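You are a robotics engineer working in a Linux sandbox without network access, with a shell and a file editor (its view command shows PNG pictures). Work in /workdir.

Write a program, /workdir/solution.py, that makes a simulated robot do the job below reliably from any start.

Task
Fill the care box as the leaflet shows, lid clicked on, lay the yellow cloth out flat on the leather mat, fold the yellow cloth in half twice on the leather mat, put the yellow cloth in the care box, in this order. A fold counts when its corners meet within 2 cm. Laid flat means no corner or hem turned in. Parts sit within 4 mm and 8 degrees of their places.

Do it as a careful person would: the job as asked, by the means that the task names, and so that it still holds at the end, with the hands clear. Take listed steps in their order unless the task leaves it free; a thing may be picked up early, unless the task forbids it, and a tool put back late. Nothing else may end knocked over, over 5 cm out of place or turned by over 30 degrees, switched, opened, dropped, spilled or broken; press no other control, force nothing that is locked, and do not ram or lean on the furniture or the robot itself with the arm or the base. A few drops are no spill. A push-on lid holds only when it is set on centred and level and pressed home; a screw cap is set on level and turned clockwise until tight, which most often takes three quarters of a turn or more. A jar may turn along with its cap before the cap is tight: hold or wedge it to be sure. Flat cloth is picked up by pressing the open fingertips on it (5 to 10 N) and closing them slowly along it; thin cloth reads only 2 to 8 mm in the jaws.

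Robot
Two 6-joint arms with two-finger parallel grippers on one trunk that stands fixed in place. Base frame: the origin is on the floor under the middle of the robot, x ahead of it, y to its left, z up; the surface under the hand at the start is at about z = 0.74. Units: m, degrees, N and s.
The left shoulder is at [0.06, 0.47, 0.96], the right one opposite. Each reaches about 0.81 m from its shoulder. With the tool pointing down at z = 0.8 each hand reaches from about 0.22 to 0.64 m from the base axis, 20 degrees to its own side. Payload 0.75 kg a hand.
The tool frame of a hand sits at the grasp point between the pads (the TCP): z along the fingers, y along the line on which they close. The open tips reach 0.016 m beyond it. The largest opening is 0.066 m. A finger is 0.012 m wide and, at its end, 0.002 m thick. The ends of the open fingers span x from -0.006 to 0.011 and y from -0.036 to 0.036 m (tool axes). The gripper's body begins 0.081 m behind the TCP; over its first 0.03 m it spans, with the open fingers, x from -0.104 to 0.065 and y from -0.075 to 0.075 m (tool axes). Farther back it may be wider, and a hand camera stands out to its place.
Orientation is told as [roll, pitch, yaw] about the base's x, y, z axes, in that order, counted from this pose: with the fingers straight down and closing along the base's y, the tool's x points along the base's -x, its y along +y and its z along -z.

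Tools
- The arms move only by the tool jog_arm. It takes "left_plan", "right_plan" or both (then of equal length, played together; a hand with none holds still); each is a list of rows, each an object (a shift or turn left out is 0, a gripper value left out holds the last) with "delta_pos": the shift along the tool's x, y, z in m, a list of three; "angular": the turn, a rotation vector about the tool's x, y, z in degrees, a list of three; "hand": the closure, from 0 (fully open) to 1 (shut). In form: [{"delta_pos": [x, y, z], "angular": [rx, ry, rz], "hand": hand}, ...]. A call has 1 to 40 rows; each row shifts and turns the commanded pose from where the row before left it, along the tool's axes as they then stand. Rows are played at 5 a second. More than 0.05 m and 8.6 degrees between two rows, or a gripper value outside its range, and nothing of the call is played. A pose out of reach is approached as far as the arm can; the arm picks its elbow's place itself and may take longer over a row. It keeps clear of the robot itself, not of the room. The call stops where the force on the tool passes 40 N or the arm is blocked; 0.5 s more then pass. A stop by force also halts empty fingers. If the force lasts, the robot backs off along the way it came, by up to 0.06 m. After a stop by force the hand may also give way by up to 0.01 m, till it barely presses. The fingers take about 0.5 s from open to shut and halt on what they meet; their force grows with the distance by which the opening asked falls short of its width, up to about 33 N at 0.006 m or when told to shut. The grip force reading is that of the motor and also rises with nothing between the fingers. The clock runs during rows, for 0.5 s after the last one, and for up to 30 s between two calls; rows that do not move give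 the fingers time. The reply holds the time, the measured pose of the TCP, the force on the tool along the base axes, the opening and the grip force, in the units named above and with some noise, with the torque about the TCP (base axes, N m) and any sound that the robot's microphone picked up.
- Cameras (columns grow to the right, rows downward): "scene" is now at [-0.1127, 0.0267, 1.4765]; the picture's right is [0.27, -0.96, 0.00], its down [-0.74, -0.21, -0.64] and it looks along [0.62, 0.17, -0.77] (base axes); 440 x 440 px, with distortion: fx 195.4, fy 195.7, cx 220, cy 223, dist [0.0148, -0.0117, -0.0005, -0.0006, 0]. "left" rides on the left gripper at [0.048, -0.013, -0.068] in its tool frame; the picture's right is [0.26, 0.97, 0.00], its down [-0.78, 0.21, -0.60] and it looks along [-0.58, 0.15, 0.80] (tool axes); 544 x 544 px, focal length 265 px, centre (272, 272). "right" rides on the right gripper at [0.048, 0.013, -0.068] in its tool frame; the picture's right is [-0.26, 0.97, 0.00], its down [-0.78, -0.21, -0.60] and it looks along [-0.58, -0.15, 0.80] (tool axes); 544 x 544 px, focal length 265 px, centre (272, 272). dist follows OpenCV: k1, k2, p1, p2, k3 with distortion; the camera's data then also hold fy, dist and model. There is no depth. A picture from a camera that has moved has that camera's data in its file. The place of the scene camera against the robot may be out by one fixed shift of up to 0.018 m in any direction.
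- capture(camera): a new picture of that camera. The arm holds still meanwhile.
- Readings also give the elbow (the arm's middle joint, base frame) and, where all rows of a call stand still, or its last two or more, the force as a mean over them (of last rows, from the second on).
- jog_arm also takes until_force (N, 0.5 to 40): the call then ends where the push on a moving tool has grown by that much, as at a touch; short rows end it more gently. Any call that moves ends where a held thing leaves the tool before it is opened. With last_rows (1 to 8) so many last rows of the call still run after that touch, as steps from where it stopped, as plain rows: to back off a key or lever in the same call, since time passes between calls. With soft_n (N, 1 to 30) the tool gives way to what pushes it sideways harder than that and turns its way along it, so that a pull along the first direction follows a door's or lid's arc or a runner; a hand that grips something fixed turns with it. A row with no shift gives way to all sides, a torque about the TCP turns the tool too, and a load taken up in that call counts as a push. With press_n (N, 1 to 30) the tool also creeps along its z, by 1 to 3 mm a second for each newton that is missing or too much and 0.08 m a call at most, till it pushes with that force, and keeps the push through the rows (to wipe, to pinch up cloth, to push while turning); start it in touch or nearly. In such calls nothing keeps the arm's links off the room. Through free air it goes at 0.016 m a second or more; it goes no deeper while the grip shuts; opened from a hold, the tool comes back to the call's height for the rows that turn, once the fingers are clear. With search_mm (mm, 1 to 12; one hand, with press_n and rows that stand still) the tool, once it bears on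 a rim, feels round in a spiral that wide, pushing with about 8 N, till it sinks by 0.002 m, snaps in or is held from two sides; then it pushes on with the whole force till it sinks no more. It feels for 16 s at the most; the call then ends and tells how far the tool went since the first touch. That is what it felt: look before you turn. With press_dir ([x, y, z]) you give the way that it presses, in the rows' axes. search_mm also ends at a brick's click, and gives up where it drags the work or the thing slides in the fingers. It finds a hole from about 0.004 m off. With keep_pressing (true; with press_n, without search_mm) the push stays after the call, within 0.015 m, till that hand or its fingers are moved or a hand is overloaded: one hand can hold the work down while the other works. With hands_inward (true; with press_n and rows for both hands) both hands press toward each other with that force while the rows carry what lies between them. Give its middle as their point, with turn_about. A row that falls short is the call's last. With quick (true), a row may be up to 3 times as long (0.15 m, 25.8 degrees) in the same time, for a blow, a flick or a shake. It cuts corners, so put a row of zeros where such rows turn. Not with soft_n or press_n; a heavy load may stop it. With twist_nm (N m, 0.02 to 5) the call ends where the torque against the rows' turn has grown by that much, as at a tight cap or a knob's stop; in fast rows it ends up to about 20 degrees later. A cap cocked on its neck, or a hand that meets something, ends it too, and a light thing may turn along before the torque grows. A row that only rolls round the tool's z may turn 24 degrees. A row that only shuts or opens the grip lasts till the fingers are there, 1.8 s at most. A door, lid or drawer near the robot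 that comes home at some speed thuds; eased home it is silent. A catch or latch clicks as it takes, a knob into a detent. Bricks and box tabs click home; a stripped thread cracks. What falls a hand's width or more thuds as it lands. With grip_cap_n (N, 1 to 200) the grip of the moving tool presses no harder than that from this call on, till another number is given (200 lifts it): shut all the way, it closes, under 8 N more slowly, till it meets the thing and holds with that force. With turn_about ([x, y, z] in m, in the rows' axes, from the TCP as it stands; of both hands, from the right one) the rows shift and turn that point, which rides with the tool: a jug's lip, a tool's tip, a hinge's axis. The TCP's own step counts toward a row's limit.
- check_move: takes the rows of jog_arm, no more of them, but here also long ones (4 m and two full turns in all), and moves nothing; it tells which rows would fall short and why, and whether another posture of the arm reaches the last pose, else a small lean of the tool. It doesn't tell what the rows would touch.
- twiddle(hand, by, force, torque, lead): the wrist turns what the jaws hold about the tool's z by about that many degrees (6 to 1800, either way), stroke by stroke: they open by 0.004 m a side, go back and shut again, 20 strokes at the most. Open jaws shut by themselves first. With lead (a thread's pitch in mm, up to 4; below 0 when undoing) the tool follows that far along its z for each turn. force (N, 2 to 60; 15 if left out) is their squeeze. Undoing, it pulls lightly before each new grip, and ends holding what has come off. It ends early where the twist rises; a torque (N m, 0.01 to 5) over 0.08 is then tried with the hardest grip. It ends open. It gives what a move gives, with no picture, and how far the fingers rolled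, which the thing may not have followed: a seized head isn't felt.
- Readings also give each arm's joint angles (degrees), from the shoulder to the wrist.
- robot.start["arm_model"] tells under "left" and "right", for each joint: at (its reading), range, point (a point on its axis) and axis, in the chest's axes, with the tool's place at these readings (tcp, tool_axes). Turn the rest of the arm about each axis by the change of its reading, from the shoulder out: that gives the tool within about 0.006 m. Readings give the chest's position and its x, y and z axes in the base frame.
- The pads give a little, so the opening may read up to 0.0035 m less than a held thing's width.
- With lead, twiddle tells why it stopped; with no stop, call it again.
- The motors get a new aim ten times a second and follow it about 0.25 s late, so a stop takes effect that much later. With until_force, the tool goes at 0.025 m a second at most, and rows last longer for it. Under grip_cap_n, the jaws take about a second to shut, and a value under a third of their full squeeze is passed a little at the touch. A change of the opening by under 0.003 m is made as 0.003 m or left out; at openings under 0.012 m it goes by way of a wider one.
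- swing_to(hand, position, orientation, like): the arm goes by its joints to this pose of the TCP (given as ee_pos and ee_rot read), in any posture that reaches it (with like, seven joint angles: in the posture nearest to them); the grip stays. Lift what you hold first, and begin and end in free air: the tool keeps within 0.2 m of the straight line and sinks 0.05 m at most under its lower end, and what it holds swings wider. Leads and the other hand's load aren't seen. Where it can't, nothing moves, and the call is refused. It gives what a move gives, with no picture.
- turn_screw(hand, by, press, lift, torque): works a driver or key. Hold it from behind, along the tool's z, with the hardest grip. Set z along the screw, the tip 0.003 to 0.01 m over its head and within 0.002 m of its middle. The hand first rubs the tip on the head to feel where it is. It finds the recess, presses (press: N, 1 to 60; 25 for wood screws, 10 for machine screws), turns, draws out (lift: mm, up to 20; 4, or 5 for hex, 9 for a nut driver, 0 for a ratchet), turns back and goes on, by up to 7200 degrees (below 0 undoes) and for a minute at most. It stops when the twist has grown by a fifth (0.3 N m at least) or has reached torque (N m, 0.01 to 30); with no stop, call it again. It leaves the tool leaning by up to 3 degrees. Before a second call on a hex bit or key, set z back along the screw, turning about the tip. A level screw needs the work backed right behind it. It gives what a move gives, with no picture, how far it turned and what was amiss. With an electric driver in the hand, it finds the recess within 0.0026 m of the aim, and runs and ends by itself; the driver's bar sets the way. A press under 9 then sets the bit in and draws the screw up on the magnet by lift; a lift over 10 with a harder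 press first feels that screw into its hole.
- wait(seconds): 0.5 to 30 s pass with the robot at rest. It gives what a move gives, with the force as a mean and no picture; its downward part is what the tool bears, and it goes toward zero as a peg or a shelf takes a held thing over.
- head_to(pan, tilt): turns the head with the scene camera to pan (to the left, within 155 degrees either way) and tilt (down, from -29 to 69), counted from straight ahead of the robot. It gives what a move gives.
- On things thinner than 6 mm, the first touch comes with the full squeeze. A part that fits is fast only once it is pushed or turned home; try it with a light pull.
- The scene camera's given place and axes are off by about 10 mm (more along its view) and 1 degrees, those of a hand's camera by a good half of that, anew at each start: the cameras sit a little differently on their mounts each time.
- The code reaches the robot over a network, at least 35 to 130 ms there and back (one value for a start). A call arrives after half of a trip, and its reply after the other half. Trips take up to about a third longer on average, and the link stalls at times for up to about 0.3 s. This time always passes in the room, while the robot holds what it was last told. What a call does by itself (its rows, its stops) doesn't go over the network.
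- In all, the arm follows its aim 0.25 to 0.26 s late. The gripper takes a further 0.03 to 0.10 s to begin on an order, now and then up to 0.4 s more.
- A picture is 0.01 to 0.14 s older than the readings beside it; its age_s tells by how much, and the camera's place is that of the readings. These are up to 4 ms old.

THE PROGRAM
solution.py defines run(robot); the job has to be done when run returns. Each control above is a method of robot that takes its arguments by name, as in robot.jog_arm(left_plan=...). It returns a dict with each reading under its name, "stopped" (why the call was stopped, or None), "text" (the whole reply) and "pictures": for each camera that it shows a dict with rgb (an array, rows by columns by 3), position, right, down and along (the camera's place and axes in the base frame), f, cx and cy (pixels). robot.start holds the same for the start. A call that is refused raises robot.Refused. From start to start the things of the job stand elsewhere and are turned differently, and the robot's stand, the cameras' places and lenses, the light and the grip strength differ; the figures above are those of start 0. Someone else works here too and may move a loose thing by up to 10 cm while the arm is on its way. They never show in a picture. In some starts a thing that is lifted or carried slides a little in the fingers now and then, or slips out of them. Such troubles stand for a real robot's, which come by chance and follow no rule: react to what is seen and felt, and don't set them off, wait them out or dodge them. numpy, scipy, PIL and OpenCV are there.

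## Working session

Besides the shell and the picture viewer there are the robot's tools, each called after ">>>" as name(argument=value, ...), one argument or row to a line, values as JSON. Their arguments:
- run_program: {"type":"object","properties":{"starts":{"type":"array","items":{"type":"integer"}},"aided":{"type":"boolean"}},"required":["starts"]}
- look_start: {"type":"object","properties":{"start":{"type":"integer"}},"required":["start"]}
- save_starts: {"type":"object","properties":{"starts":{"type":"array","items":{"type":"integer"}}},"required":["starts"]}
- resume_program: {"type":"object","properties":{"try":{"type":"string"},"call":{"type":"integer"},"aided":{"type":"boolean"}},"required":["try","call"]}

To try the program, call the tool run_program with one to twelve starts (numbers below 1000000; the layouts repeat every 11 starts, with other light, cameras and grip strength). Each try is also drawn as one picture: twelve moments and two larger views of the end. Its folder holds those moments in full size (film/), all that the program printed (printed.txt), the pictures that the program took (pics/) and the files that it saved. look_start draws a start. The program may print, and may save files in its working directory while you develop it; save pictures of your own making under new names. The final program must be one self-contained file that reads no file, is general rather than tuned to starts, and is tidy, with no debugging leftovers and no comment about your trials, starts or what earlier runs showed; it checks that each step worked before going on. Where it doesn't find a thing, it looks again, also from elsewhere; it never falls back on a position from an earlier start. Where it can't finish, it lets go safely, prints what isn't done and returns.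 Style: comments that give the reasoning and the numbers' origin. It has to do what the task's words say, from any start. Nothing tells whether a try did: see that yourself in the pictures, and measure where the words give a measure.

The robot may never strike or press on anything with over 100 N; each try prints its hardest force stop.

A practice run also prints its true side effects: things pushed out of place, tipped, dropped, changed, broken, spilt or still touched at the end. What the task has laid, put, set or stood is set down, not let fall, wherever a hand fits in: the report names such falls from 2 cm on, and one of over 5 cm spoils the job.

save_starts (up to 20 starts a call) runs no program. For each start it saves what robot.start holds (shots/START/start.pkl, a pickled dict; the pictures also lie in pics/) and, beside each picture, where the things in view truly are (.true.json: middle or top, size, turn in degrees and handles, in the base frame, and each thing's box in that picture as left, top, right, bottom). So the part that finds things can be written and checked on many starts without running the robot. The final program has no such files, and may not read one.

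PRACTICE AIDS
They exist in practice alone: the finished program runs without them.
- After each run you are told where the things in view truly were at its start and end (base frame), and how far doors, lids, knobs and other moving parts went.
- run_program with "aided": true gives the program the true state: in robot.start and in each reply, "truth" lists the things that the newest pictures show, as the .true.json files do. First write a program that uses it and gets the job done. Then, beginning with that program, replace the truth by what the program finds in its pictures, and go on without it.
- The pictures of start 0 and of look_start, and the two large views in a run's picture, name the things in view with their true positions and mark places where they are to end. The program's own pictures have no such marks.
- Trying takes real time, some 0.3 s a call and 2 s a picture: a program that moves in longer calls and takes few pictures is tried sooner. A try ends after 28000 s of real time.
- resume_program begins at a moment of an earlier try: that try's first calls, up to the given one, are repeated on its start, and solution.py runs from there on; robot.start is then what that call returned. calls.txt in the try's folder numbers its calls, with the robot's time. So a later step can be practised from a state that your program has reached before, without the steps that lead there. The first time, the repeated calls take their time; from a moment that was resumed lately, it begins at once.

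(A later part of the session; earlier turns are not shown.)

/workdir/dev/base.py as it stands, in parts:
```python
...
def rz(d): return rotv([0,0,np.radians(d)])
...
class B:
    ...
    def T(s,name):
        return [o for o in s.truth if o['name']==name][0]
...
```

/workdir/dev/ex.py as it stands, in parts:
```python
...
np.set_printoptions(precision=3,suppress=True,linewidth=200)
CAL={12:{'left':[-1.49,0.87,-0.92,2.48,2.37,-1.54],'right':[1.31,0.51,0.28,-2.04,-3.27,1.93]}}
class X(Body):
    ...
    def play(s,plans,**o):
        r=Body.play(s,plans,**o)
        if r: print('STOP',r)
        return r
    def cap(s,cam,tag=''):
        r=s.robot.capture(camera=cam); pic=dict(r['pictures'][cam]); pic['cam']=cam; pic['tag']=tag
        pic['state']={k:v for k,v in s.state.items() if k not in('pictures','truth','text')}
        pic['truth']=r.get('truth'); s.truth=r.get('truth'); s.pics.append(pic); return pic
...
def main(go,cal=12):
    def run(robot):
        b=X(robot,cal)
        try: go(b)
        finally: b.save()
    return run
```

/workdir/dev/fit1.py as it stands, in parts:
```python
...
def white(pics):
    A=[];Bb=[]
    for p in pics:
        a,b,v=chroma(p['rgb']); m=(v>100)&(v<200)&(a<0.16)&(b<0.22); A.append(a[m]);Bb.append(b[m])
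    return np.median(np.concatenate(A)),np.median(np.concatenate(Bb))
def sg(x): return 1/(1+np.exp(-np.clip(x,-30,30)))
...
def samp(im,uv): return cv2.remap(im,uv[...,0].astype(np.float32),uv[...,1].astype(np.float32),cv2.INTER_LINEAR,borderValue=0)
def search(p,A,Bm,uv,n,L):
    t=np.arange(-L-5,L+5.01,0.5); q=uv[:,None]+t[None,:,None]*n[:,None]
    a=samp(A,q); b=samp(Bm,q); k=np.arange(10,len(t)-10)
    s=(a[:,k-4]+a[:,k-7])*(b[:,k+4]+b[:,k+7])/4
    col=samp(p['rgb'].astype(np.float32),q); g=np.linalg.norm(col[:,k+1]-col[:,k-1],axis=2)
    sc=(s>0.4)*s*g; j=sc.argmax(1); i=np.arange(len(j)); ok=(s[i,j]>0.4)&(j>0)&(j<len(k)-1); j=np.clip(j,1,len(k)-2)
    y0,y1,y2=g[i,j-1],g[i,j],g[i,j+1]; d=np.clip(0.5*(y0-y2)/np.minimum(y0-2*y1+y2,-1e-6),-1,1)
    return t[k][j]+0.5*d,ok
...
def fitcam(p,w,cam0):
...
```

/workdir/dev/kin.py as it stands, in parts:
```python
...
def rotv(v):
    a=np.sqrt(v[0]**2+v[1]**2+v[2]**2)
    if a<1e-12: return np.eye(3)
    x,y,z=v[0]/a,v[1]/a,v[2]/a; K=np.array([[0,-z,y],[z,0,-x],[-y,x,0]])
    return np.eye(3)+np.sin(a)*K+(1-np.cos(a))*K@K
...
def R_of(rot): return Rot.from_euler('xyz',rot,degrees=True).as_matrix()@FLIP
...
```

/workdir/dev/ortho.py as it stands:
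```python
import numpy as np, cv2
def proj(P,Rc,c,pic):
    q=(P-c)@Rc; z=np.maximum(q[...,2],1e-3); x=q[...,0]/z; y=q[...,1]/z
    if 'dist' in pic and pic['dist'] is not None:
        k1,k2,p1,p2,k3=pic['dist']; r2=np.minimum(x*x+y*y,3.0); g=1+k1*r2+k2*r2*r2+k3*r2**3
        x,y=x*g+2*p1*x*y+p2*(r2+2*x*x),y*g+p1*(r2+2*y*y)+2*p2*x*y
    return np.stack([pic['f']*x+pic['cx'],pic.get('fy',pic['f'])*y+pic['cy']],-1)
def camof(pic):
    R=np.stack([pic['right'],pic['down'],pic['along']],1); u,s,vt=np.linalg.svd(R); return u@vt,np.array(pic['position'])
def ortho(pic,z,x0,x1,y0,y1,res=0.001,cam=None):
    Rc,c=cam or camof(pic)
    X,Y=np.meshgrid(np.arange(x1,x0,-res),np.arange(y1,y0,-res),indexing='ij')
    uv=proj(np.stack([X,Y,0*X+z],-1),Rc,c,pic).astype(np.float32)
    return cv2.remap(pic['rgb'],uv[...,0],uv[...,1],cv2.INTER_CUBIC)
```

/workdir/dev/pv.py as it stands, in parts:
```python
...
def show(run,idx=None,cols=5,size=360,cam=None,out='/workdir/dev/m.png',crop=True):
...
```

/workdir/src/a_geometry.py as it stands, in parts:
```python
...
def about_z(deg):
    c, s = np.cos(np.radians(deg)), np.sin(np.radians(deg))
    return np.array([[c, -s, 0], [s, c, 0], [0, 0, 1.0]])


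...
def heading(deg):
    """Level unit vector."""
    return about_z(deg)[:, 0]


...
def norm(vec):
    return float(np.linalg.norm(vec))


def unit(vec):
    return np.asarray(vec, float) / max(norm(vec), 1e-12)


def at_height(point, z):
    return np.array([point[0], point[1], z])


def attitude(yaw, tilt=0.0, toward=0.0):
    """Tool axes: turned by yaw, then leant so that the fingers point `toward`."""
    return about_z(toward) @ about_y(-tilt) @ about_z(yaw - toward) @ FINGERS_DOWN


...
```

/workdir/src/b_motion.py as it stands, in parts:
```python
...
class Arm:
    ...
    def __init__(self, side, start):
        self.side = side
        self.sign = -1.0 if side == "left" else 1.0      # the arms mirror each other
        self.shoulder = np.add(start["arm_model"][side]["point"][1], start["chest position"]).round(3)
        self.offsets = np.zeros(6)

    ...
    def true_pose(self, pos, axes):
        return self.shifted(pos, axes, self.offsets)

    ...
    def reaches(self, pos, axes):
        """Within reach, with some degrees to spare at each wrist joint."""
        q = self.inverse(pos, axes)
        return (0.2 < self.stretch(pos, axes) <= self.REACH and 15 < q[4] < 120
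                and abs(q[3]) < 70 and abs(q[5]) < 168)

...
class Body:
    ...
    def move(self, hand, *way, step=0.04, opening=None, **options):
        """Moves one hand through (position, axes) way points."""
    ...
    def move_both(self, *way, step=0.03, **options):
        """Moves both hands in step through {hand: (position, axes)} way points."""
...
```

View /workdir/dev/m.png

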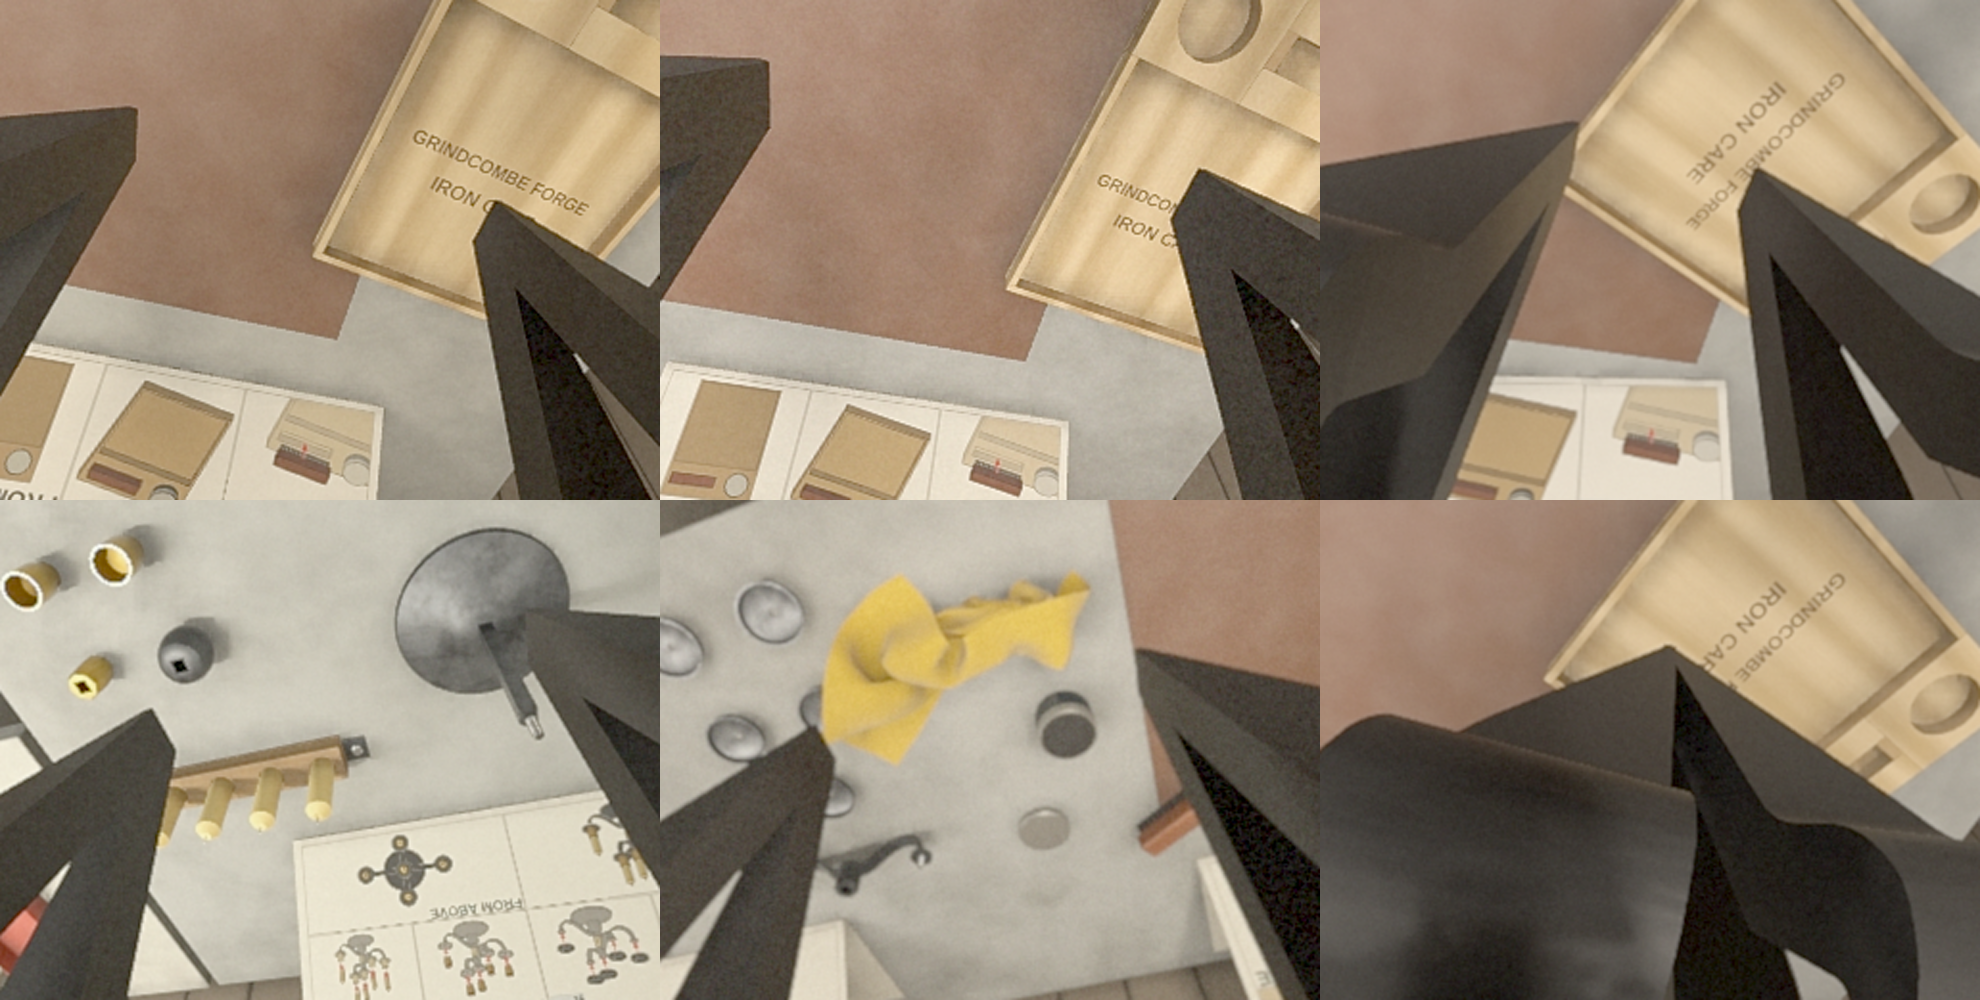

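```bash
cd /workdir; cat > dev/fing.py <<'E'
import sys; sys.path.insert(0,'/workdir/dev')
from fit1 import *
import itertools
def model(g,w=0.066):
    xa,xb,s1,s2,s3,s4,th=g; P=[];T=[];IN=[]
    for sy in(1,-1):
        a=np.array([xa,sy*w/2,0.016]); b=np.array([xb,sy*w/2,0.016]); o=np.array([xa,sy*(w/2+th),0.016])
        mid=np.array([(xa+xb)/2,sy*(w/2+0.001),0.004])
        for p0,d,ts in((a,b-a,np.linspace(0.2,0.8,6)),(b,np.array([-s1,sy*s4,-1]),np.linspace(0.003,0.028,10)),(o,np.array([s2,sy*s3,-1]),np.linspace(0.003,0.02,10))):
            for t in ts: P.append(p0+t*d); T.append(d/np.linalg.norm(d)); IN.append(mid)
    return np.array(P),np.array(T),np.array(IN)
def cam(m,x): return rotv(x[:3])@m[0],m[1]+x[3:]
def nrm(M,c,p):
    uv=proj(M[0],*c,p); d=proj(M[0]+0.0005*M[1],*c,p)-uv; n=np.stack([d[:,1],-d[:,0]],1); n/=np.linalg.norm(n,axis=1)[:,None]
    n*=np.sign(((uv-proj(M[2],*c,p))*n).sum(1))[:,None]; return uv,n
data=[]
for i in range(20):
    d=pickle.load(open(f'shots/{i}/start.pkl','rb'))
    for h in('left','right'):
        p=d['pictures'][h]; Rt=R_of(d[h+'_ee_rot']); Rc,c=camof(p)
        v=cv2.GaussianBlur(p['rgb'].max(2).astype(np.float32),(0,0),0.7)
        data.append(dict(i=i,h=h,p=p,m=(Rt.T@Rc,Rt.T@(c-d[h+'_ee_pos'])),dark=sg((62-v)/4),x=np.zeros(6)))
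g=np.array([0.006,-0.006,0.2,0.2,0.35,0.0,0.002])
for D in data:
    M=model(g); uv,n=nrm(M,D['m'],D['p']); db=cv2.GaussianBlur(D['dark'],(0,0),3); best=-1e9
    for o in itertools.product(np.arange(-0.016,0.017,0.002),np.arange(-0.016,0.017,0.002),np.arange(-0.016,0.017,0.004)):
        uv=proj(M[0],D['m'][0],D['m'][1]+o,D['p']); s=(samp(db,(uv-5*n)[None])-samp(db,(uv+5*n)[None])).sum()
        if s>best: best=s; D['x']=np.r_[0,0,0,o]
for L in(14,8,4,3):
    M=model(g)
    for D in data:
        uv,n=nrm(M,cam(D['m'],D['x']),D['p']); t,ok=search(D['p'],D['dark'],1-D['dark'],uv,n,L); D['meas']=(uv+t[:,None]*n,ok)
    def f(x):
        M=model(x[:7]); o=[]
        for k,D in enumerate(data):
            y=x[7+6*k:13+6*k]; uv,n=nrm(M,cam(D['m'],y),D['p']); o+=[((uv-D['meas'][0])*n).sum(1)*D['meas'][1],y[:3]/0.008*0.3,y[3:]/0.005*0.3]
        return np.concatenate(o)
    from scipy.sparse import lil_matrix
    S=lil_matrix((58*len(data),7+6*len(data))); S[:,:7]=1
    for k in range(len(data)): S[58*k:58*k+58,7+6*k:13+6*k]=1
    r=least_squares(f,np.r_[g,np.concatenate([D['x'] for D in data])],loss='soft_l1',f_scale=1,jac_sparsity=S,x_scale='jac',max_nfev=60); g=r.x[:7]
    for k,D in enumerate(data): D['x']=r.x[7+6*k:13+6*k]
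    print(L,g,np.median(np.abs(r.fun)))
X=np.array([D['x'] for D in data]); print('mean',X.mean(0),'sd',X.std(0))
for D in data:
    if D['i'] in(1,4,12): print(D['i'],D['h'],np.degrees(D['x'][:3]).round(2),(1000*D['x'][3:]).round(1),D['meas'][1].sum())
E
time python3 dev/fing.py
```

```text
14 [ 0.008  -0.0016  0.3715  0.2029  0.4256  0.103   0.0027] 0.13640615532108058
8 [ 0.0086 -0.001   0.3637  0.2069  0.4146  0.1012  0.0027] 0.12323021899229417
4 [ 0.0087 -0.0009  0.3581  0.2115  0.4005  0.0986  0.0028] 0.10530523588516907
3 [ 0.0088 -0.0008  0.3607  0.21    0.4029  0.0997  0.0028] 0.1041595109595167
mean [-0.0012 -0.0003  0.0007 -0.0001 -0.0002  0.0009] sd [0.0079 0.0059 0.0073 0.0046 0.0033 0.0067]
1 left [-0.59  0.15  0.23] [-10.1   3.7  10.9] 52
1 right [-0.2  -0.52  0.02] [-0.5 -3.5  5.2] 51
4 left [-0.75  0.03 -0.39] [-0.4  6.2 -9.5] 52
4 right [ 0.13 -0.44 -0.62] [-2.2  1.   2.6] 48
12 left [ 0.05  0.1  -0.52] [0.3 3.8 0.3] 52
12 right [0.02 0.43 1.16] [-1.4 -0.3  5.1] 44
real	0m11.681s
user	0m11.639s
sys	0m0.148s
```

```bash
cd /workdir; cat > dev/boxgeo.py <<'E'
import sys; sys.path.insert(0,'/workdir/dev')
from fit1 import *
ims=[]
for run,i in(('004_start12',0),('004_start1',2),('004_start12',8)):
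    d=pickle.load(open(f'runs/{run}/data.pkl','rb')); pics=[p for p in d['pics'] if p['cam']=='left']; p=pics[i]; w=white(pics)
    r=fitcam(p,w,camof(p)); bx=[o for o in p['truth'] if o['name']=='care box'][0]
    res=0.0004; X,Y=np.meshgrid(np.arange(-0.12,0.12,res),np.arange(0.16,-0.16,-res)); P=np.stack([X,Y,0*X+0.011],-1)@rz(bx['yaw']).T+bx['centre']
    uv=proj(P,*r['cam'],p).astype(np.float32); im=cv2.remap(p['rgb'],uv[...,0],uv[...,1],cv2.INTER_CUBIC)
    for k in range(0,600,25): im[:8,k]=(255,0,0); im[395:405,k]=(255,0,0)
    for k in range(0,800,25): im[k,:8]=(255,0,0)
    print(rz(-bx['yaw'])@(r['cam'][1]-bx['centre']))
    ims.append(im)
cv2.imwrite('dev/m.png',np.hstack(ims)[...,::-1])
E
python3 dev/boxgeo.py
```

```text
[0.0211 0.0684 0.174 ]
[-0.0438  0.0834  0.1864]
[-0.0439  0.1403  0.2703]
```

View /workdir/dev/m.png

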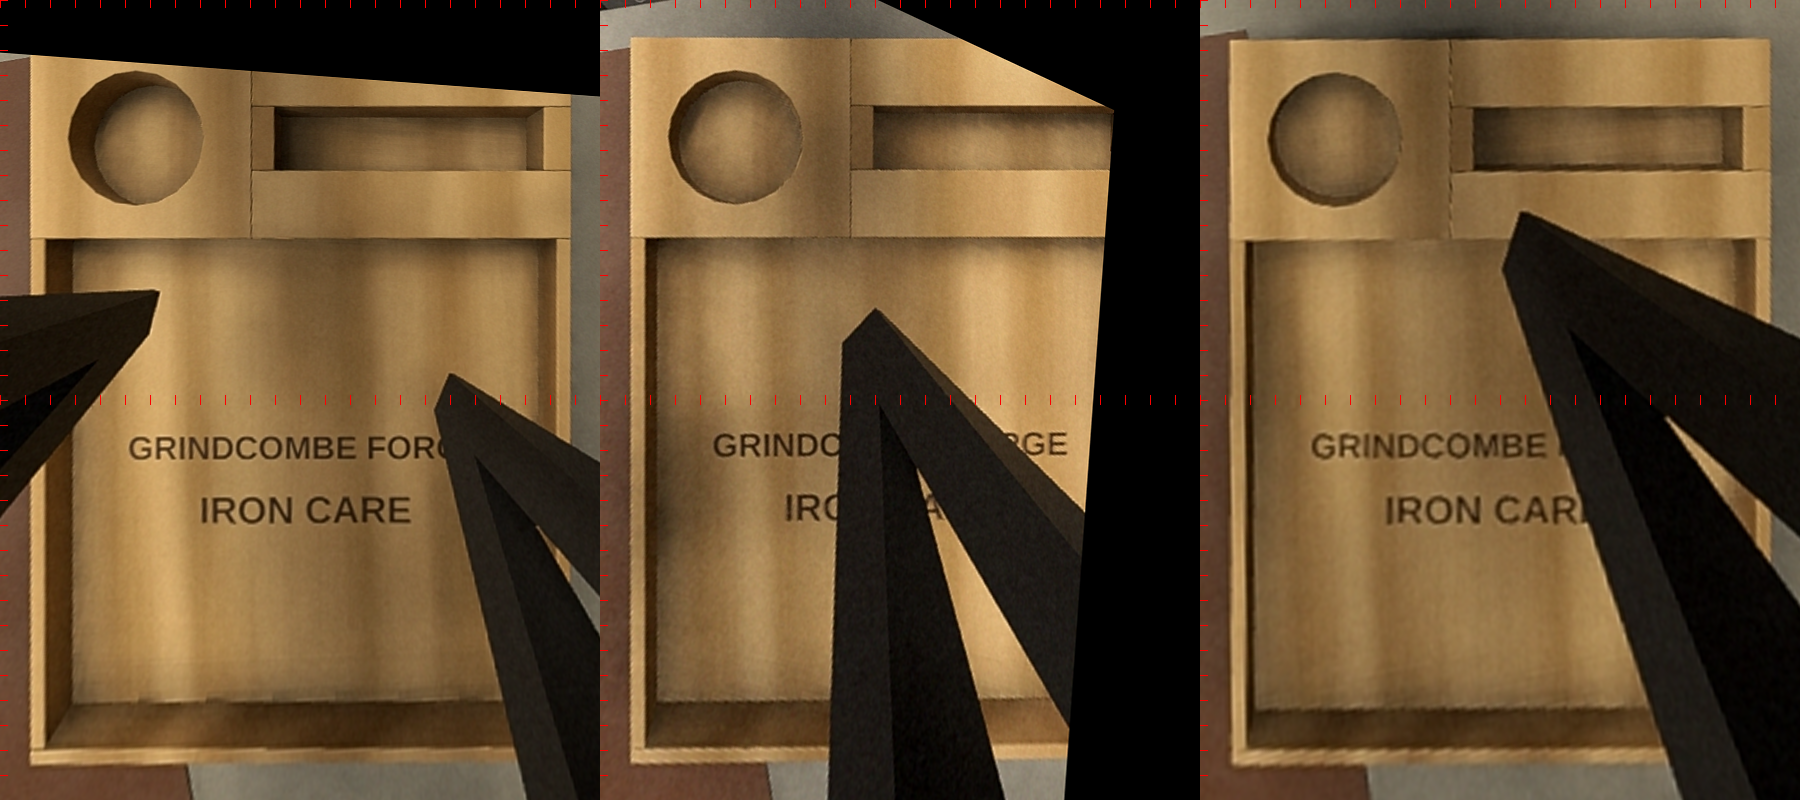

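```bash
cd /workdir; cat > src/c_vision.py <<'E'
# ----------------------------------------------------------------------------
# Pictures
# ----------------------------------------------------------------------------
def soft(x):
    """A smooth step from 0 to 1 around x = 0."""
    return 0.5 + 0.5 * np.tanh(0.5 * x)


def sample(image, pixels):
    """Image values at an (n, m, 2) or (n, 2) array of pixel positions; 0 outside."""
    grid = np.clip(pixels, -9, 9999).astype(np.float32)
    if grid.ndim == 2:
        return cv2.remap(image, grid[None], None, cv2.INTER_LINEAR)[0]
    return cv2.remap(image, grid, None, cv2.INTER_LINEAR)


def picture_pose(picture):
    u, _, vt = np.linalg.svd(np.stack([picture["right"], picture["down"], picture["along"]], 1))
    return np.array(picture["position"], float), u @ vt


class Camera:
    """What is learnt about one camera: its mounting error and its colour cast."""

    def __init__(self, picture, arm=None, tool=None):
        self.arm = arm
        self.error = np.zeros(6)            # turn (rad) and shift; in tool axes for a hand camera
        self.grey = None                    # the bare table's two colour ratios and brightness
        if arm:
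            pos, axes = picture_pose(picture)
            self.mount = tool[1].T @ (pos - tool[0]), tool[1].T @ axes

    def in_tool(self):
        return self.mount[0] + self.error[3:], rot(self.error[:3]) @ self.mount[1]


class View:
    """One picture, with its geometry and with soft masks of what its pixels show."""

    def __init__(self, picture, camera):
        self.camera, self.picture = camera, picture
        self.rgb = picture["rgb"].astype(np.float32)
        self.told = picture_pose(picture)
        if camera.arm:                      # the tool's read pose at the moment of the picture
            axes = self.told[1] @ camera.mount[1].T
            self.told = self.told[0] - axes @ camera.mount[0], axes
        smooth = cv2.GaussianBlur(self.rgb, (0, 0), 0.8)
        logs = np.log(smooth + 4)
        # Colour is judged by log(R/G) and log(G/B), which shade hardly changes.
        self.raw = logs[..., 0] - logs[..., 1], logs[..., 1] - logs[..., 2], smooth.mean(2)
        self.locate()
        self.masks = {}

    def locate(self):
        """Places the camera by the calibration as it now stands."""
        camera = self.camera
        if camera.arm:
            self.tool = camera.arm.true_pose(*self.told)
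            pos, axes = camera.in_tool()
            self.pos, self.axes = self.tool[0] + self.tool[1] @ pos, self.tool[1] @ axes
        else:
            self.pos, self.axes = self.told[0] + camera.error[3:], rot(camera.error[:3]) @ self.told[1]

    def pixels(self, local):
        """Pixel positions of points given in the camera's axes."""
        p = self.picture
        depth = np.maximum(local[..., 2], 1e-3)
        x, y = local[..., 0] / depth, local[..., 1] / depth
        if p.get("dist") is not None:
            k1, k2, p1, p2, k3 = p["dist"]
            r2 = np.minimum(x * x + y * y, 3.0)
            gain = 1 + r2 * (k1 + r2 * (k2 + r2 * k3))
            x, y = (x * gain + 2 * p1 * x * y + p2 * (r2 + 2 * x * x),
                    y * gain + 2 * p2 * x * y + p1 * (r2 + 2 * y * y))
        # The given centre counts from the picture's corner, arrays from a pixel's middle.
        return np.stack([p["f"] * x + p["cx"] - 0.5, p.get("fy", p["f"]) * y + p["cy"] - 0.5], -1)

    def project(self, points):
        return self.pixels((points - self.pos) @ self.axes)

    def inside(self, pixels, margin=3):
        height, width = self.rgb.shape[:2]
        return ((pixels >= margin) & (pixels < np.array([width, height]) - margin)).all(-1)

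    def flatten(self, image, area, z):
        """The image as seen from straight above, for things at height z."""
        return sample(image, self.project(area.points(z)))

    def mask(self, name):
        """0 to 1 for each pixel.  The colours are measured against the bare table:

                      log(R/G)  log(G/B)
            mat         0.33      0.18
            box         0.18      0.35
            cloth       0.22      0.9 and more (0.5 where it shines)
            brush       0.6       0.4
        """
        if name not in self.masks:
            red, yellow = self.raw[0] - self.camera.grey[0], self.raw[1] - self.camera.grey[1]
            light = self.raw[2] / self.camera.grey[2]
            rust = red - 0.5 * yellow
            lit = soft((light - 0.27) / 0.025)
            self.masks[name] = np.float32({
                "dark": lambda: 1 - soft((light - 0.33) / 0.025),
                "light": lambda: np.log(light + 0.05),
                "grey": lambda: soft((0.09 - abs(red)) / 0.02) * soft((0.13 - abs(yellow)) / 0.03)
                * soft((light - 0.42) / 0.03),
                "mat": lambda: lit * soft((rust - 0.12) / 0.025) * soft((red - 0.15) / 0.03),
                "wood": lambda: lit * soft((yellow - 0.19) / 0.03) * soft((0.75 - yellow) / 0.05)
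                * soft((0.12 - rust) / 0.025),
                "cloth": lambda: soft((light - 0.15) / 0.02) * soft((yellow - 0.62) / 0.05)
                * soft((-0.02 - rust) / 0.03),
                "brush": lambda: lit * soft((red - 0.46) / 0.03) * soft((rust - 0.2) / 0.03),
            }[name]())
        return self.masks[name]

    def across(self, points, tangents, outward):
        """Pixel positions of edge points, the edge's normals there, and which are in view."""
        at = self.project(points)
        along = self.project(points + 0.0005 * tangents) - at
        normals = along[:, ::-1] * [1, -1] / (np.linalg.norm(along, axis=1)[:, None] + 1e-9)
        normals *= np.sign(((self.project(points + 0.0005 * outward) - at) * normals).sum(1))[:, None]
        return at, normals, self.inside(at) & ((points - self.pos) @ self.axes[:, 2] > 0.02)

    def edge_search(self, at, normals, reach, inner, outer, image=None, sign=0):
        """Looks along each normal for the sharpest step from mask `inner` to mask `outer`.

        The step is one of colour, or with `sign` a rise (1) or fall (-1) of `image`.
        Returns where it is, and its strength (0 for none).
        """
        steps = np.arange(-reach - 4, reach + 4.01, 0.5)
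        line = at[:, None] + steps[None, :, None] * normals[:, None]
        k = np.arange(8, len(steps) - 8)
        a, b = sample(inner, line), sample(outer, line)
        fits = (a[:, k - 4] + a[:, k - 7]) * (b[:, k + 4] + b[:, k + 7]) / 4
        values = sample(self.rgb if image is None else image, line)
        rise = values[:, k + 1] - values[:, k - 1]
        rise = sign * rise if sign else np.linalg.norm(rise, axis=2)
        score = np.where(fits > 0.4, fits * rise, 0)
        best, rows = score.argmax(1), np.arange(len(at))
        strength = np.where((best > 0) & (best < len(k) - 1), np.maximum(score[rows, best], 0), 0)
        best = np.clip(best, 1, len(k) - 2)
        before, peak, after = (rise[rows, best + d] for d in (-1, 0, 1))
        between = np.clip(0.5 * (before - after) / np.minimum(before - 2 * peak + after, -1e-6), -1, 1)
        return at + (steps[k][best] + 0.5 * between)[:, None] * normals, strength


class Area:
    """A rectangle of the table as a pixel grid: rows run along x, columns along y."""

    def __init__(self, low, high, cell):
        self.low, self.cell = np.array(low[:2], float), cell
        self.shape = tuple(int(round((high[i] - low[i]) / cell)) + 1 for i in (0, 1))

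    @classmethod
    def around(cls, point, radius, cell):
        return cls(np.subtract(point[:2], radius), np.add(point[:2], radius), cell)

    def points(self, z):
        rows, cols = np.indices(self.shape)
        return np.stack([self.low[0] + rows * self.cell, self.low[1] + cols * self.cell, 0.0 * rows + z], -1)

    def place(self, row, col):
        return self.low + self.cell * np.stack([row, col], -1)

    def look_up(self, image, points):
        return sample(image, ((np.asarray(points)[..., :2] - self.low) / self.cell)[..., ::-1])

    def best_match(self, image, template, radius, yaws):
        """Score, place and yaw at which template(x, y) agrees best with the image."""
        half = int(np.ceil(radius / self.cell))
        x, y = (np.indices((2 * half + 1,) * 2) - half) * self.cell
        best = (-np.inf, None, None)
        for yaw in yaws:
            c, s = heading(yaw)[:2]
            kernel = template(c * x + s * y, c * y - s * x).astype(np.float32)
            score = cv2.filter2D(image, -1, kernel, borderType=cv2.BORDER_CONSTANT)
            row, col = np.unravel_index(score.argmax(), score.shape)
            if score[row, col] > best[0]:
                best = (float(score[row, col]), self.place(row, col), yaw)
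        return best


def block_template(length, width, margin):
    """Scores 1 for a filled rectangle with an empty margin."""
    def template(x, y):
        beyond = np.maximum(abs(x) - length / 2, abs(y) - width / 2)
        filled, rim = beyond <= 0, (beyond > 0.2 * margin) & (beyond <= margin)
        return filled / filled.sum() - 0.7 * rim / rim.sum()
    return template


def rectangle(centre, size, z, spacing):
    """Points on a rectangle's sides, with their outward normals."""
    points, normals = [], []
    for normal in np.array([[1, 0], [-1, 0], [0, 1], [0, -1]]):
        side = abs(normal[::-1])
        half = side @ size / 2 - 0.004
        for s in np.linspace(-half, half, int(2 * half / spacing) + 2):
            points.append([*(np.add(centre, normal * size / 2) + s * side), z])
            normals.append([*normal, 0])
    return np.array(points), np.array(normals, float)


def circle(centre, radius, z, count):
    angles = np.linspace(0, 2 * np.pi, count, endpoint=False)
    normals = np.stack([np.cos(angles), np.sin(angles), 0 * angles], 1)
    return at_height(centre, z) + radius * normals, normals


def solve(values, prior, spread, terms, scale, rounds=4):
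    """Robust Gauss-Newton fit.  Each term is (indices of the values it uses, residual function)."""
    values = np.array(values, float)
    for _ in range(rounds):
        matrix, pull = np.diag(1 / spread ** 2), (prior - values) / spread ** 2
        for used, residual in terms:
            now, slopes = residual(values), []
            for i in used:
                nudged = values.copy()
                nudged[i] += 1e-4 * spread[i]
                slopes.append((residual(nudged) - now) / (1e-4 * spread[i]))
            slopes = np.array(slopes)
            weighted = slopes / (1 + (now / scale) ** 2)
            matrix[np.ix_(used, used)] += weighted @ slopes.T
            pull[used] -= weighted @ now
        values += np.linalg.solve(matrix, pull)
    return values


E
cat > src/d_things.py <<'E'
# ----------------------------------------------------------------------------
# The things of the job.  Sizes were measured in close pictures.
# ----------------------------------------------------------------------------
TABLE_Z = 0.74                                 # as told; refined by the survey
MAT_SIZE, MAT_THICK = np.array([0.386, 0.36]), 0.002
BOX_SIZE, BOX_HEIGHT, BOX_FLOOR = np.array([0.216, 0.29]), 0.022, 0.004
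POCKET, POCKET_RADIUS = np.array([-0.0657, 0.105]), 0.0268       # in the box's own axes
SLOT, SLOT_SIZE = np.array([0.0435, 0.105]), np.array([0.1076, 0.0256])
TRAY, TRAY_SIZE = np.array([0.0, -0.037]), np.array([0.204, 0.204])

MAT_EDGES = rectangle((0, 0), MAT_SIZE, 0.0, 0.012)
BOX_EDGES = rectangle((0, 0), BOX_SIZE, 0.0, 0.01)
RECESS_EDGES = [np.concatenate(part) for part in zip(
    circle(POCKET, POCKET_RADIUS, 0.0, 32), rectangle(SLOT, SLOT_SIZE, 0.0, 0.008),
    rectangle(TRAY, TRAY_SIZE, 0.0, 0.014))]


def frame(values):
    """Place and axes from x, y, z, yaw and, if given, a small lean about x and y."""
    lean = rot(np.radians([values[4], values[5], 0])) if len(values) > 4 else np.eye(3)
    return np.array(values[:3]), lean @ about_z(values[3])


def placed(values, points):
    pos, axes = frame(values)
    points = np.asarray(points, float)
    if points.shape[-1] == 2:
        points = np.concatenate([points, 0 * points[..., :1]], -1)
    return pos + points @ axes.T


class Edges:
    """Edge points of a thing, in its own axes, and where a picture shows them."""

    def __init__(self, *parts):
        self.points, self.pixels, self.normals = (np.concatenate(p) for p in zip(*parts))

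    def misses(self, view, values):
        return ((view.project(placed(values, self.points)) - self.pixels) * self.normals).sum(1)


def trace(view, values, edges, reach, inner, outer, keep=None, least=1e-6, **step):
    """Finds level edges of a thing near where `values` puts them."""
    points, outward = placed(values, edges[0]), edges[1] @ frame(values)[1].T
    at, normals, seen = view.across(points, np.cross(UP, outward), outward)
    pixels, strength = view.edge_search(at, normals, reach, inner, outer, **step)
    seen &= strength > least
    if keep:                                    # by the side of the edge that the camera is on
        seen &= keep * ((view.pos - points) * outward).sum(1) > 0.002
    return edges[0][seen], pixels[seen], normals[seen]


def mat_edges(view, mat, reach):
    return Edges(trace(view, mat, MAT_EDGES, reach, view.mask("mat"), view.mask("grey")))


def box_edges(view, box, reach):
    """The box's far edges stand against the table; all others are bright top against shade."""
    wood, light = view.mask("wood"), view.mask("light")
    parts = [trace(view, box, BOX_EDGES, reach, wood, view.mask("grey") + view.mask("mat"), keep=-1)]
    if reach <= 8:
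        shade = dict(image=light, least=0.03)
        parts += [trace(view, box, BOX_EDGES, min(reach, 4), wood, wood, keep=1, sign=-1, **shade),
                  trace(view, box, RECESS_EDGES, reach, 1 - view.mask("grey"), wood, sign=1, **shade)]
    return Edges(*parts)


def finger_outline(opening):
    """Three straight edges of each finger as its camera sees them, in tool axes.

    Returns points, tangents, and directions out of the finger.  Fitted to
    pictures of both hands with many camera mountings.
    """
    points, tangents, outward = [], [], []
    for side in (1, -1):
        near, far = np.array([0.0088, opening / 2, TIP]), np.array([-0.0008, opening / 2, TIP])
        for start, way, spots, out in (
                (near, far - near, np.linspace(0.2, 0.8, 6), [0, -1, 1]),
                (far, [-0.361, 0.1, -1], np.linspace(0.003, 0.028, 10), [-1, -1, 0]),
                (near + [0, 0.0028, 0], [0.21, 0.403, -1], np.linspace(0.003, 0.02, 10), [1, 1, 1])):
            for s in spots:
                points.append((start + s * np.array(way)) * [1, side, 1])
                tangents.append(unit(way) * [1, side, 1])
                outward.append(unit(out) * [1, side, 1])
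    return np.array(points), np.array(tangents), np.array(outward)


E
cat > solution.py <<'E'
import sys; sys.path.insert(0,'/workdir/dev')
from ex import *
def go(b):
    rng=np.random.default_rng(2)
    b.move_both({'left':([0.33,0.47,1.08],attitude(0)),'right':([0.33,-0.42,1.08],attitude(0))})
    b.state=b.robot.head_to(pan=12,tilt=53); b.cap('scene')
    for h,n in(('left',30),('right',24)):
        arm=b.arms[h]; k=0
        while k<n:
            p=np.array([rng.uniform(0.25,0.6),rng.uniform(-0.1,0.5) if h=='left' else rng.uniform(-0.2,0.15),rng.uniform(0.84,1.02)])
            R=attitude(rng.uniform(-180,180),rng.uniform(-25,40),arm.outward(p)+rng.uniform(-30,30))
            if not arm.reaches(p,R): continue
            al=R@[-0.577,-0.153*arm.sign,0.802]+R@[0.2,0,0.1]; al=unit(al)
            if al[2]>-0.6: continue
            hit=p+al*(p[2]+0.07-0.74)/-al[2]
            if norm(hit[:2]-[0.45,0.28 if h=='left' else 0.12])>0.12: continue
            k+=1; w=[0.066,0.066,0.066,0.04,0.02][k%5]
            b.move(h,(p,R),opening=w); b.play({h:[{}]*3}); b.cap(h)
        b.move(h,([0.33,0.45*-arm.sign,1.08],attitude(0)))
    b.cap('scene')
run=main(go)
E
sed -i "s/^CAL={12:/CAL={0:{'left':[0.]*6,'right':[0.]*6},12:/" dev/ex.py; sed -i 's/run=main(go)/run=main(go,0)/' solution.py
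```

```text
(no output)
```

>>> run_program(
  starts=[0,5,7,8,10,13],
  aided=true,
)

```text
start 0: the program ran to its end; ended at 317 s after 171 calls; force stops 0; side effects: none; picture: runs/010_start0/film.png
truly, at the start (base frame, m): care box middle [0.435, 0.39, 0.753], turned -28.0 degrees; polish tin middle [0.567, -0.036, 0.759], turned -91.0 degrees; polish brush middle [0.638, -0.175, 0.757], turned 77.0 degrees; polish tin lid middle [0.513, -0.116, 0.745], turned -83.0 degrees; yellow cloth middle [0.389, -0.132, 0.758], its own corners [[0.358, -0.022, 0.741], [0.364, -0.124, 0.741], [0.49, -0.228, 0.741], [0.319, -0.151, 0.741]], 24% lying open; leather mat top [0.455, 0.195, 0.742], turned -90.0 degrees; care box top [0.418, 0.357, 0.747], turned -28.0 degrees; long candle arm middle [0.31, -0.595, 0.769], turned -90.0 degrees; candlestick foot middle [0.49, -0.595, 0.819], turned -90.0 degrees; drip pan middle [0.41, -0.355, 0.745], turned -90.0 degrees; drip pan middle [0.315, -0.355, 0.745], turned -90.0 degrees
truly, at the end (base frame, m): care box middle [0.435, 0.39, 0.753], turned -28.0 degrees; polish tin middle [0.567, -0.036, 0.759], turned -91.0 degrees; polish brush middle [0.638, -0.175, 0.757], turned 77.0 degrees; polish tin lid middle [0.513, -0.116, 0.745], turned -83.0 degrees; yellow cloth middle [0.389, -0.132, 0.758], its own corners [[0.358, -0.022, 0.741], [0.364, -0.124, 0.741], [0.49, -0.228, 0.741], [0.319, -0.151, 0.741]], 24% lying open; leather mat top [0.455, 0.195, 0.742], turned -90.0 degrees; care box top [0.418, 0.357, 0.747], turned -28.0 degrees; long candle arm middle [0.31, -0.595, 0.769], turned -90.0 degrees; drip pan middle [0.315, -0.355, 0.745], turned -90.0 degrees; drip pan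 middle [0.41, -0.355, 0.745], turned -90.0 degrees; flat offcut middle [0.265, 0.752, 0.888], turned -173.0 degrees; drip pan middle [0.315, -0.26, 0.745], turned -90.0 degrees; drip pan middle [0.41, -0.26, 0.745], turned -90.0 degrees; candlestick foot middle [0.49, -0.595, 0.819], turned -90.0 degrees; drip pan middle [0.5, -0.307, 0.745], turned -90.0 degrees; short candle arm middle [0.585, -0.32, 0.767], turned -90.0 degrees

start 5: the program ran to its end; ended at 318 s after 171 calls; force stops 0; side effects: none; picture: runs/010_start5/film.png
truly, at the start (base frame, m): care box middle [0.471, 0.415, 0.753], turned -11.0 degrees; polish tin middle [0.521, -0.056, 0.759], turned 172.0 degrees; polish brush middle [0.608, -0.087, 0.757], turned 102.0 degrees; polish tin lid middle [0.522, -0.142, 0.745], turned 95.0 degrees; yellow cloth middle [0.389, -0.132, 0.758], its own corners [[0.358, -0.022, 0.741], [0.364, -0.124, 0.741], [0.49, -0.228, 0.741], [0.319, -0.151, 0.741]], 24% lying open; leather mat top [0.455, 0.195, 0.742], turned -90.0 degrees; care box top [0.464, 0.378, 0.747], turned -11.0 degrees; drip pan middle [0.315, -0.26, 0.745], turned -90.0 degrees; drip pan middle [0.41, -0.26, 0.745], turned -90.0 degrees; drip pan middle [0.315, -0.355, 0.745], turned -90.0 degrees; drip pan middle [0.5, -0.307, 0.745], turned -90.0 degrees; drip pan middle [0.41, -0.355, 0.745], turned -90.0 degrees; short candle arm middle [0.585, -0.32, 0.767], turned -90.0 degrees
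truly, at the end (base frame, m): care box middle [0.471, 0.415, 0.753], turned -11.0 degrees; polish tin middle [0.521, -0.056, 0.759], turned 172.0 degrees; polish brush middle [0.608, -0.087, 0.757], turned 102.0 degrees; polish tin lid middle [0.522, -0.142, 0.745], turned 95.0 degrees; yellow cloth middle [0.389, -0.132, 0.758], its own corners [[0.358, -0.022, 0.741], [0.364, -0.124, 0.741], [0.49, -0.228, 0.741], [0.319, -0.151, 0.741]], 24% lying open; leather mat top [0.455, 0.195, 0.742], turned -90.0 degrees; care box top [0.464, 0.378, 0.747], turned -11.0 degrees; long candle arm middle [0.31, -0.595, 0.769], turned -90.0 degrees; drip pan middle [0.315, -0.355, 0.745], turned -90.0 degrees; drip pan middle [0.41, -0.355, 0.745], turned -90.0 degrees; flat offcut middle [0.265, 0.752, 0.888], turned -173.0 degrees; drip pan middle [0.315, -0.26, 0.745], turned -90.0 degrees; candlestick foot middle [0.49, -0.595, 0.819], turned -90.0 degrees; drip pan middle [0.41, -0.26, 0.745], turned -90.0 degrees; drip pan middle [0.5, -0.307, 0.745], turned -90.0 degrees; short candle arm middle [0.585, -0.32, 0.767], turned -90.0 degrees

start 7: the program ran to its end; ended at 313 s after 171 calls; force stops 0; side effects: none; picture: runs/010_start7/film.png
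truly, at the start (base frame, m): care box middle [0.454, 0.416, 0.753], turned 59.0 degrees; polish tin middle [0.493, -0.046, 0.759], turned -85.0 degrees; polish brush middle [0.628, -0.075, 0.757], turned -74.0 degrees; polish tin lid middle [0.661, 0.113, 0.747], turned 31.0 degrees; yellow cloth middle [0.389, -0.132, 0.758], its own corners [[0.358, -0.022, 0.741], [0.364, -0.124, 0.741], [0.49, -0.229, 0.741], [0.319, -0.151, 0.741]], 24% lying open; leather mat top [0.455, 0.195, 0.742], turned -90.0 degrees; care box top [0.486, 0.397, 0.747], turned 59.0 degrees; drip pan middle [0.315, -0.26, 0.745], turned -90.0 degrees; drip pan middle [0.41, -0.26, 0.745], turned -90.0 degrees; drip pan middle [0.315, -0.355, 0.745], turned -90.0 degrees; drip pan middle [0.41, -0.355, 0.745], turned -90.0 degrees; drip pan middle [0.5, -0.307, 0.745], turned -90.0 degrees
truly, at the end (base frame, m): care box middle [0.454, 0.416, 0.753], turned 59.0 degrees; polish tin middle [0.493, -0.046, 0.759], turned -85.0 degrees; polish brush middle [0.628, -0.075, 0.757], turned -74.0 degrees; polish tin lid middle [0.661, 0.113, 0.747], turned 31.0 degrees; yellow cloth middle [0.389, -0.132, 0.758], its own corners [[0.358, -0.022, 0.741], [0.364, -0.124, 0.741], [0.49, -0.229, 0.741], [0.319, -0.151, 0.741]], 24% lying open; leather mat top [0.455, 0.195, 0.742], turned -90.0 degrees; care box top [0.486, 0.397, 0.747], turned 59.0 degrees; long candle arm middle [0.31, -0.595, 0.769], turned -90.0 degrees; drip pan middle [0.315, -0.355, 0.745], turned -90.0 degrees; drip pan middle [0.41, -0.355, 0.745], turned -90.0 degrees; flat offcut middle [0.265, 0.752, 0.888], turned -173.0 degrees; drip pan middle [0.315, -0.26, 0.745], turned -90.0 degrees; candlestick foot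 middle [0.49, -0.595, 0.819], turned -90.0 degrees; drip pan middle [0.41, -0.26, 0.745], turned -90.0 degrees; drip pan middle [0.5, -0.307, 0.745], turned -90.0 degrees; short candle arm middle [0.585, -0.32, 0.767], turned -90.0 degrees

start 8: the program ran to its end; ended at 313 s after 171 calls; force stops 0; side effects: none; picture: runs/010_start8/film.png
truly, at the start (base frame, m): care box middle [0.537, 0.444, 0.753], turned -9.0 degrees; polish tin middle [0.483, -0.009, 0.759], turned 81.0 degrees; polish brush middle [0.625, 0.081, 0.759], turned 124.0 degrees; polish tin lid middle [0.615, -0.061, 0.745], turned -85.0 degrees; yellow cloth middle [0.389, -0.082, 0.758], its own corners [[0.358, 0.028, 0.741], [0.364, -0.074, 0.741], [0.49, -0.179, 0.741], [0.319, -0.101, 0.741]], 24% lying open; leather mat top [0.455, 0.245, 0.742], turned -90.0 degrees; care box top [0.531, 0.408, 0.747], turned -9.0 degrees; drip pan middle [0.315, -0.21, 0.745], turned -90.0 degrees; drip pan middle [0.41, -0.21, 0.745], turned -90.0 degrees; care kit leaflet middle [0.805, 0.309, 0.873], turned -87.0 degrees; drip pan middle [0.315, -0.305, 0.745], turned -90.0 degrees; drip pan middle [0.41, -0.305, 0.745], turned -90.0 degrees
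truly, at the end (base frame, m): care box middle [0.537, 0.444, 0.753], turned -9.0 degrees; polish tin middle [0.483, -0.009, 0.759], turned 81.0 degrees; polish brush middle [0.625, 0.081, 0.759], turned 124.0 degrees; polish tin lid middle [0.615, -0.061, 0.745], turned -85.0 degrees; yellow cloth middle [0.389, -0.082, 0.758], its own corners [[0.358, 0.028, 0.741], [0.364, -0.074, 0.741], [0.49, -0.179, 0.741], [0.319, -0.101, 0.741]], 24% lying open; leather mat top [0.455, 0.245, 0.742], turned -90.0 degrees; care box top [0.531, 0.408, 0.747], turned -9.0 degrees; long candle arm middle [0.31, -0.545, 0.769], turned -90.0 degrees; drip pan middle [0.315, -0.305, 0.745], turned -90.0 degrees; drip pan middle [0.41, -0.305, 0.745], turned -90.0 degrees; candlestick foot middle [0.49, -0.545, 0.819], turned -90.0 degrees; flat offcut middle [0.265, 0.802, 0.888], turned -173.0 degrees; drip pan middle [0.315, -0.21, 0.745], turned -90.0 degrees; drip pan middle [0.41, -0.21, 0.745], turned -90.0 degrees; drip pan middle [0.5, -0.257, 0.745], turned -90.0 degrees; short candle arm middle [0.585, -0.27, 0.767], turned -90.0 degrees

start 10: the program ran to its end; ended at 310 s after 171 calls; force stops 0; side effects: none; picture: runs/010_start10/film.png
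truly, at the start (base frame, m): care box middle [0.491, 0.42, 0.753], turned -123.0 degrees; polish tin middle [0.479, -0.052, 0.759], turned 141.0 degrees; polish brush middle [0.599, -0.077, 0.757], turned -94.0 degrees; polish tin lid middle [0.688, -0.198, 0.745], turned -65.0 degrees; yellow cloth middle [0.389, -0.132, 0.758], its own corners [[0.358, -0.022, 0.741], [0.364, -0.124, 0.741], [0.49, -0.229, 0.741], [0.319, -0.151, 0.741]], 24% lying open; leather mat top [0.455, 0.195, 0.742], turned -90.0 degrees; care box top [0.46, 0.441, 0.746], turned -123.0 degrees; drip pan middle [0.315, -0.26, 0.745], turned -90.0 degrees; drip pan middle [0.41, -0.26, 0.745], turned -90.0 degrees; drip pan middle [0.5, -0.307, 0.745], turned -90.0 degrees; drip pan middle [0.315, -0.355, 0.745], turned -90.0 degrees; drip pan middle [0.41, -0.355, 0.745], turned -90.0 degrees; short candle arm middle [0.585, -0.32, 0.767], turned -90.0 degrees
truly, at the end (base frame, m): care box middle [0.491, 0.42, 0.753], turned -123.0 degrees; polish tin middle [0.479, -0.052, 0.759], turned 141.0 degrees; polish brush middle [0.599, -0.077, 0.757], turned -94.0 degrees; polish tin lid middle [0.688, -0.198, 0.745], turned -65.0 degrees; yellow cloth middle [0.389, -0.132, 0.758], its own corners [[0.358, -0.022, 0.741], [0.364, -0.124, 0.741], [0.49, -0.229, 0.741], [0.319, -0.151, 0.741]], 24% lying open; leather mat top [0.455, 0.195, 0.742], turned -90.0 degrees; care box top [0.46, 0.441, 0.746], turned -123.0 degrees; long candle arm middle [0.31, -0.595, 0.769], turned -90.0 degrees; drip pan middle [0.315, -0.355, 0.745], turned -90.0 degrees; drip pan middle [0.41, -0.355, 0.745], turned -90.0 degrees; flat offcut middle [0.265, 0.752, 0.888], turned -173.0 degrees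; drip pan middle [0.315, -0.26, 0.745], turned -90.0 degrees; drip pan middle [0.41, -0.26, 0.745], turned -90.0 degrees; candlestick foot middle [0.49, -0.595, 0.819], turned -90.0 degrees; drip pan middle [0.5, -0.307, 0.745], turned -90.0 degrees; short candle arm middle [0.585, -0.32, 0.767], turned -90.0 degrees

start 13: the program ran to its end; ended at 315 s after 171 calls; force stops 0; side effects: none; picture: runs/010_start13/film.png
truly, at the start (base frame, m): care box middle [0.457, 0.382, 0.753], turned 84.0 degrees; polish tin middle [0.476, -0.088, 0.759], turned -104.0 degrees; polish brush middle [0.615, -0.075, 0.757], turned -3.0 degrees; polish tin lid middle [0.607, -0.167, 0.745], turned 68.0 degrees; yellow cloth middle [0.389, -0.132, 0.758], its own corners [[0.358, -0.022, 0.741], [0.364, -0.124, 0.741], [0.49, -0.229, 0.741], [0.319, -0.151, 0.741]], 24% lying open; leather mat top [0.455, 0.195, 0.742], turned -90.0 degrees; care box top [0.494, 0.378, 0.747], turned 84.0 degrees; long candle arm middle [0.31, -0.595, 0.769], turned -90.0 degrees; candlestick foot middle [0.49, -0.595, 0.819], turned -90.0 degrees; drip pan middle [0.315, -0.355, 0.745], turned -90.0 degrees; drip pan middle [0.41, -0.355, 0.745], turned -90.0 degrees
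truly, at the end (base frame, m): care box middle [0.457, 0.382, 0.753], turned 84.0 degrees; polish tin middle [0.476, -0.088, 0.759], turned -104.0 degrees; polish brush middle [0.615, -0.075, 0.757], turned -3.0 degrees; polish tin lid middle [0.607, -0.167, 0.745], turned 68.0 degrees; yellow cloth middle [0.389, -0.132, 0.758], its own corners [[0.358, -0.022, 0.741], [0.364, -0.124, 0.741], [0.49, -0.229, 0.741], [0.319, -0.151, 0.741]], 24% lying open; leather mat top [0.455, 0.195, 0.742], turned -90.0 degrees; care box top [0.494, 0.378, 0.747], turned 84.0 degrees; long candle arm middle [0.31, -0.595, 0.769], turned -90.0 degrees; drip pan middle [0.315, -0.355, 0.745], turned -90.0 degrees; drip pan middle [0.41, -0.355, 0.745], turned -90.0 degrees; flat offcut middle [0.265, 0.752, 0.888], turned -173.0 degrees; drip pan middle [0.315, -0.26, 0.745], turned -90.0 degrees; drip pan middle [0.41, -0.26, 0.745], turned -90.0 degrees; candlestick foot middle [0.49, -0.595, 0.819], turned -90.0 degrees; drip pan middle [0.5, -0.307, 0.745], turned -90.0 degrees; short candle arm middle [0.585, -0.32, 0.767], turned -90.0 degrees
```

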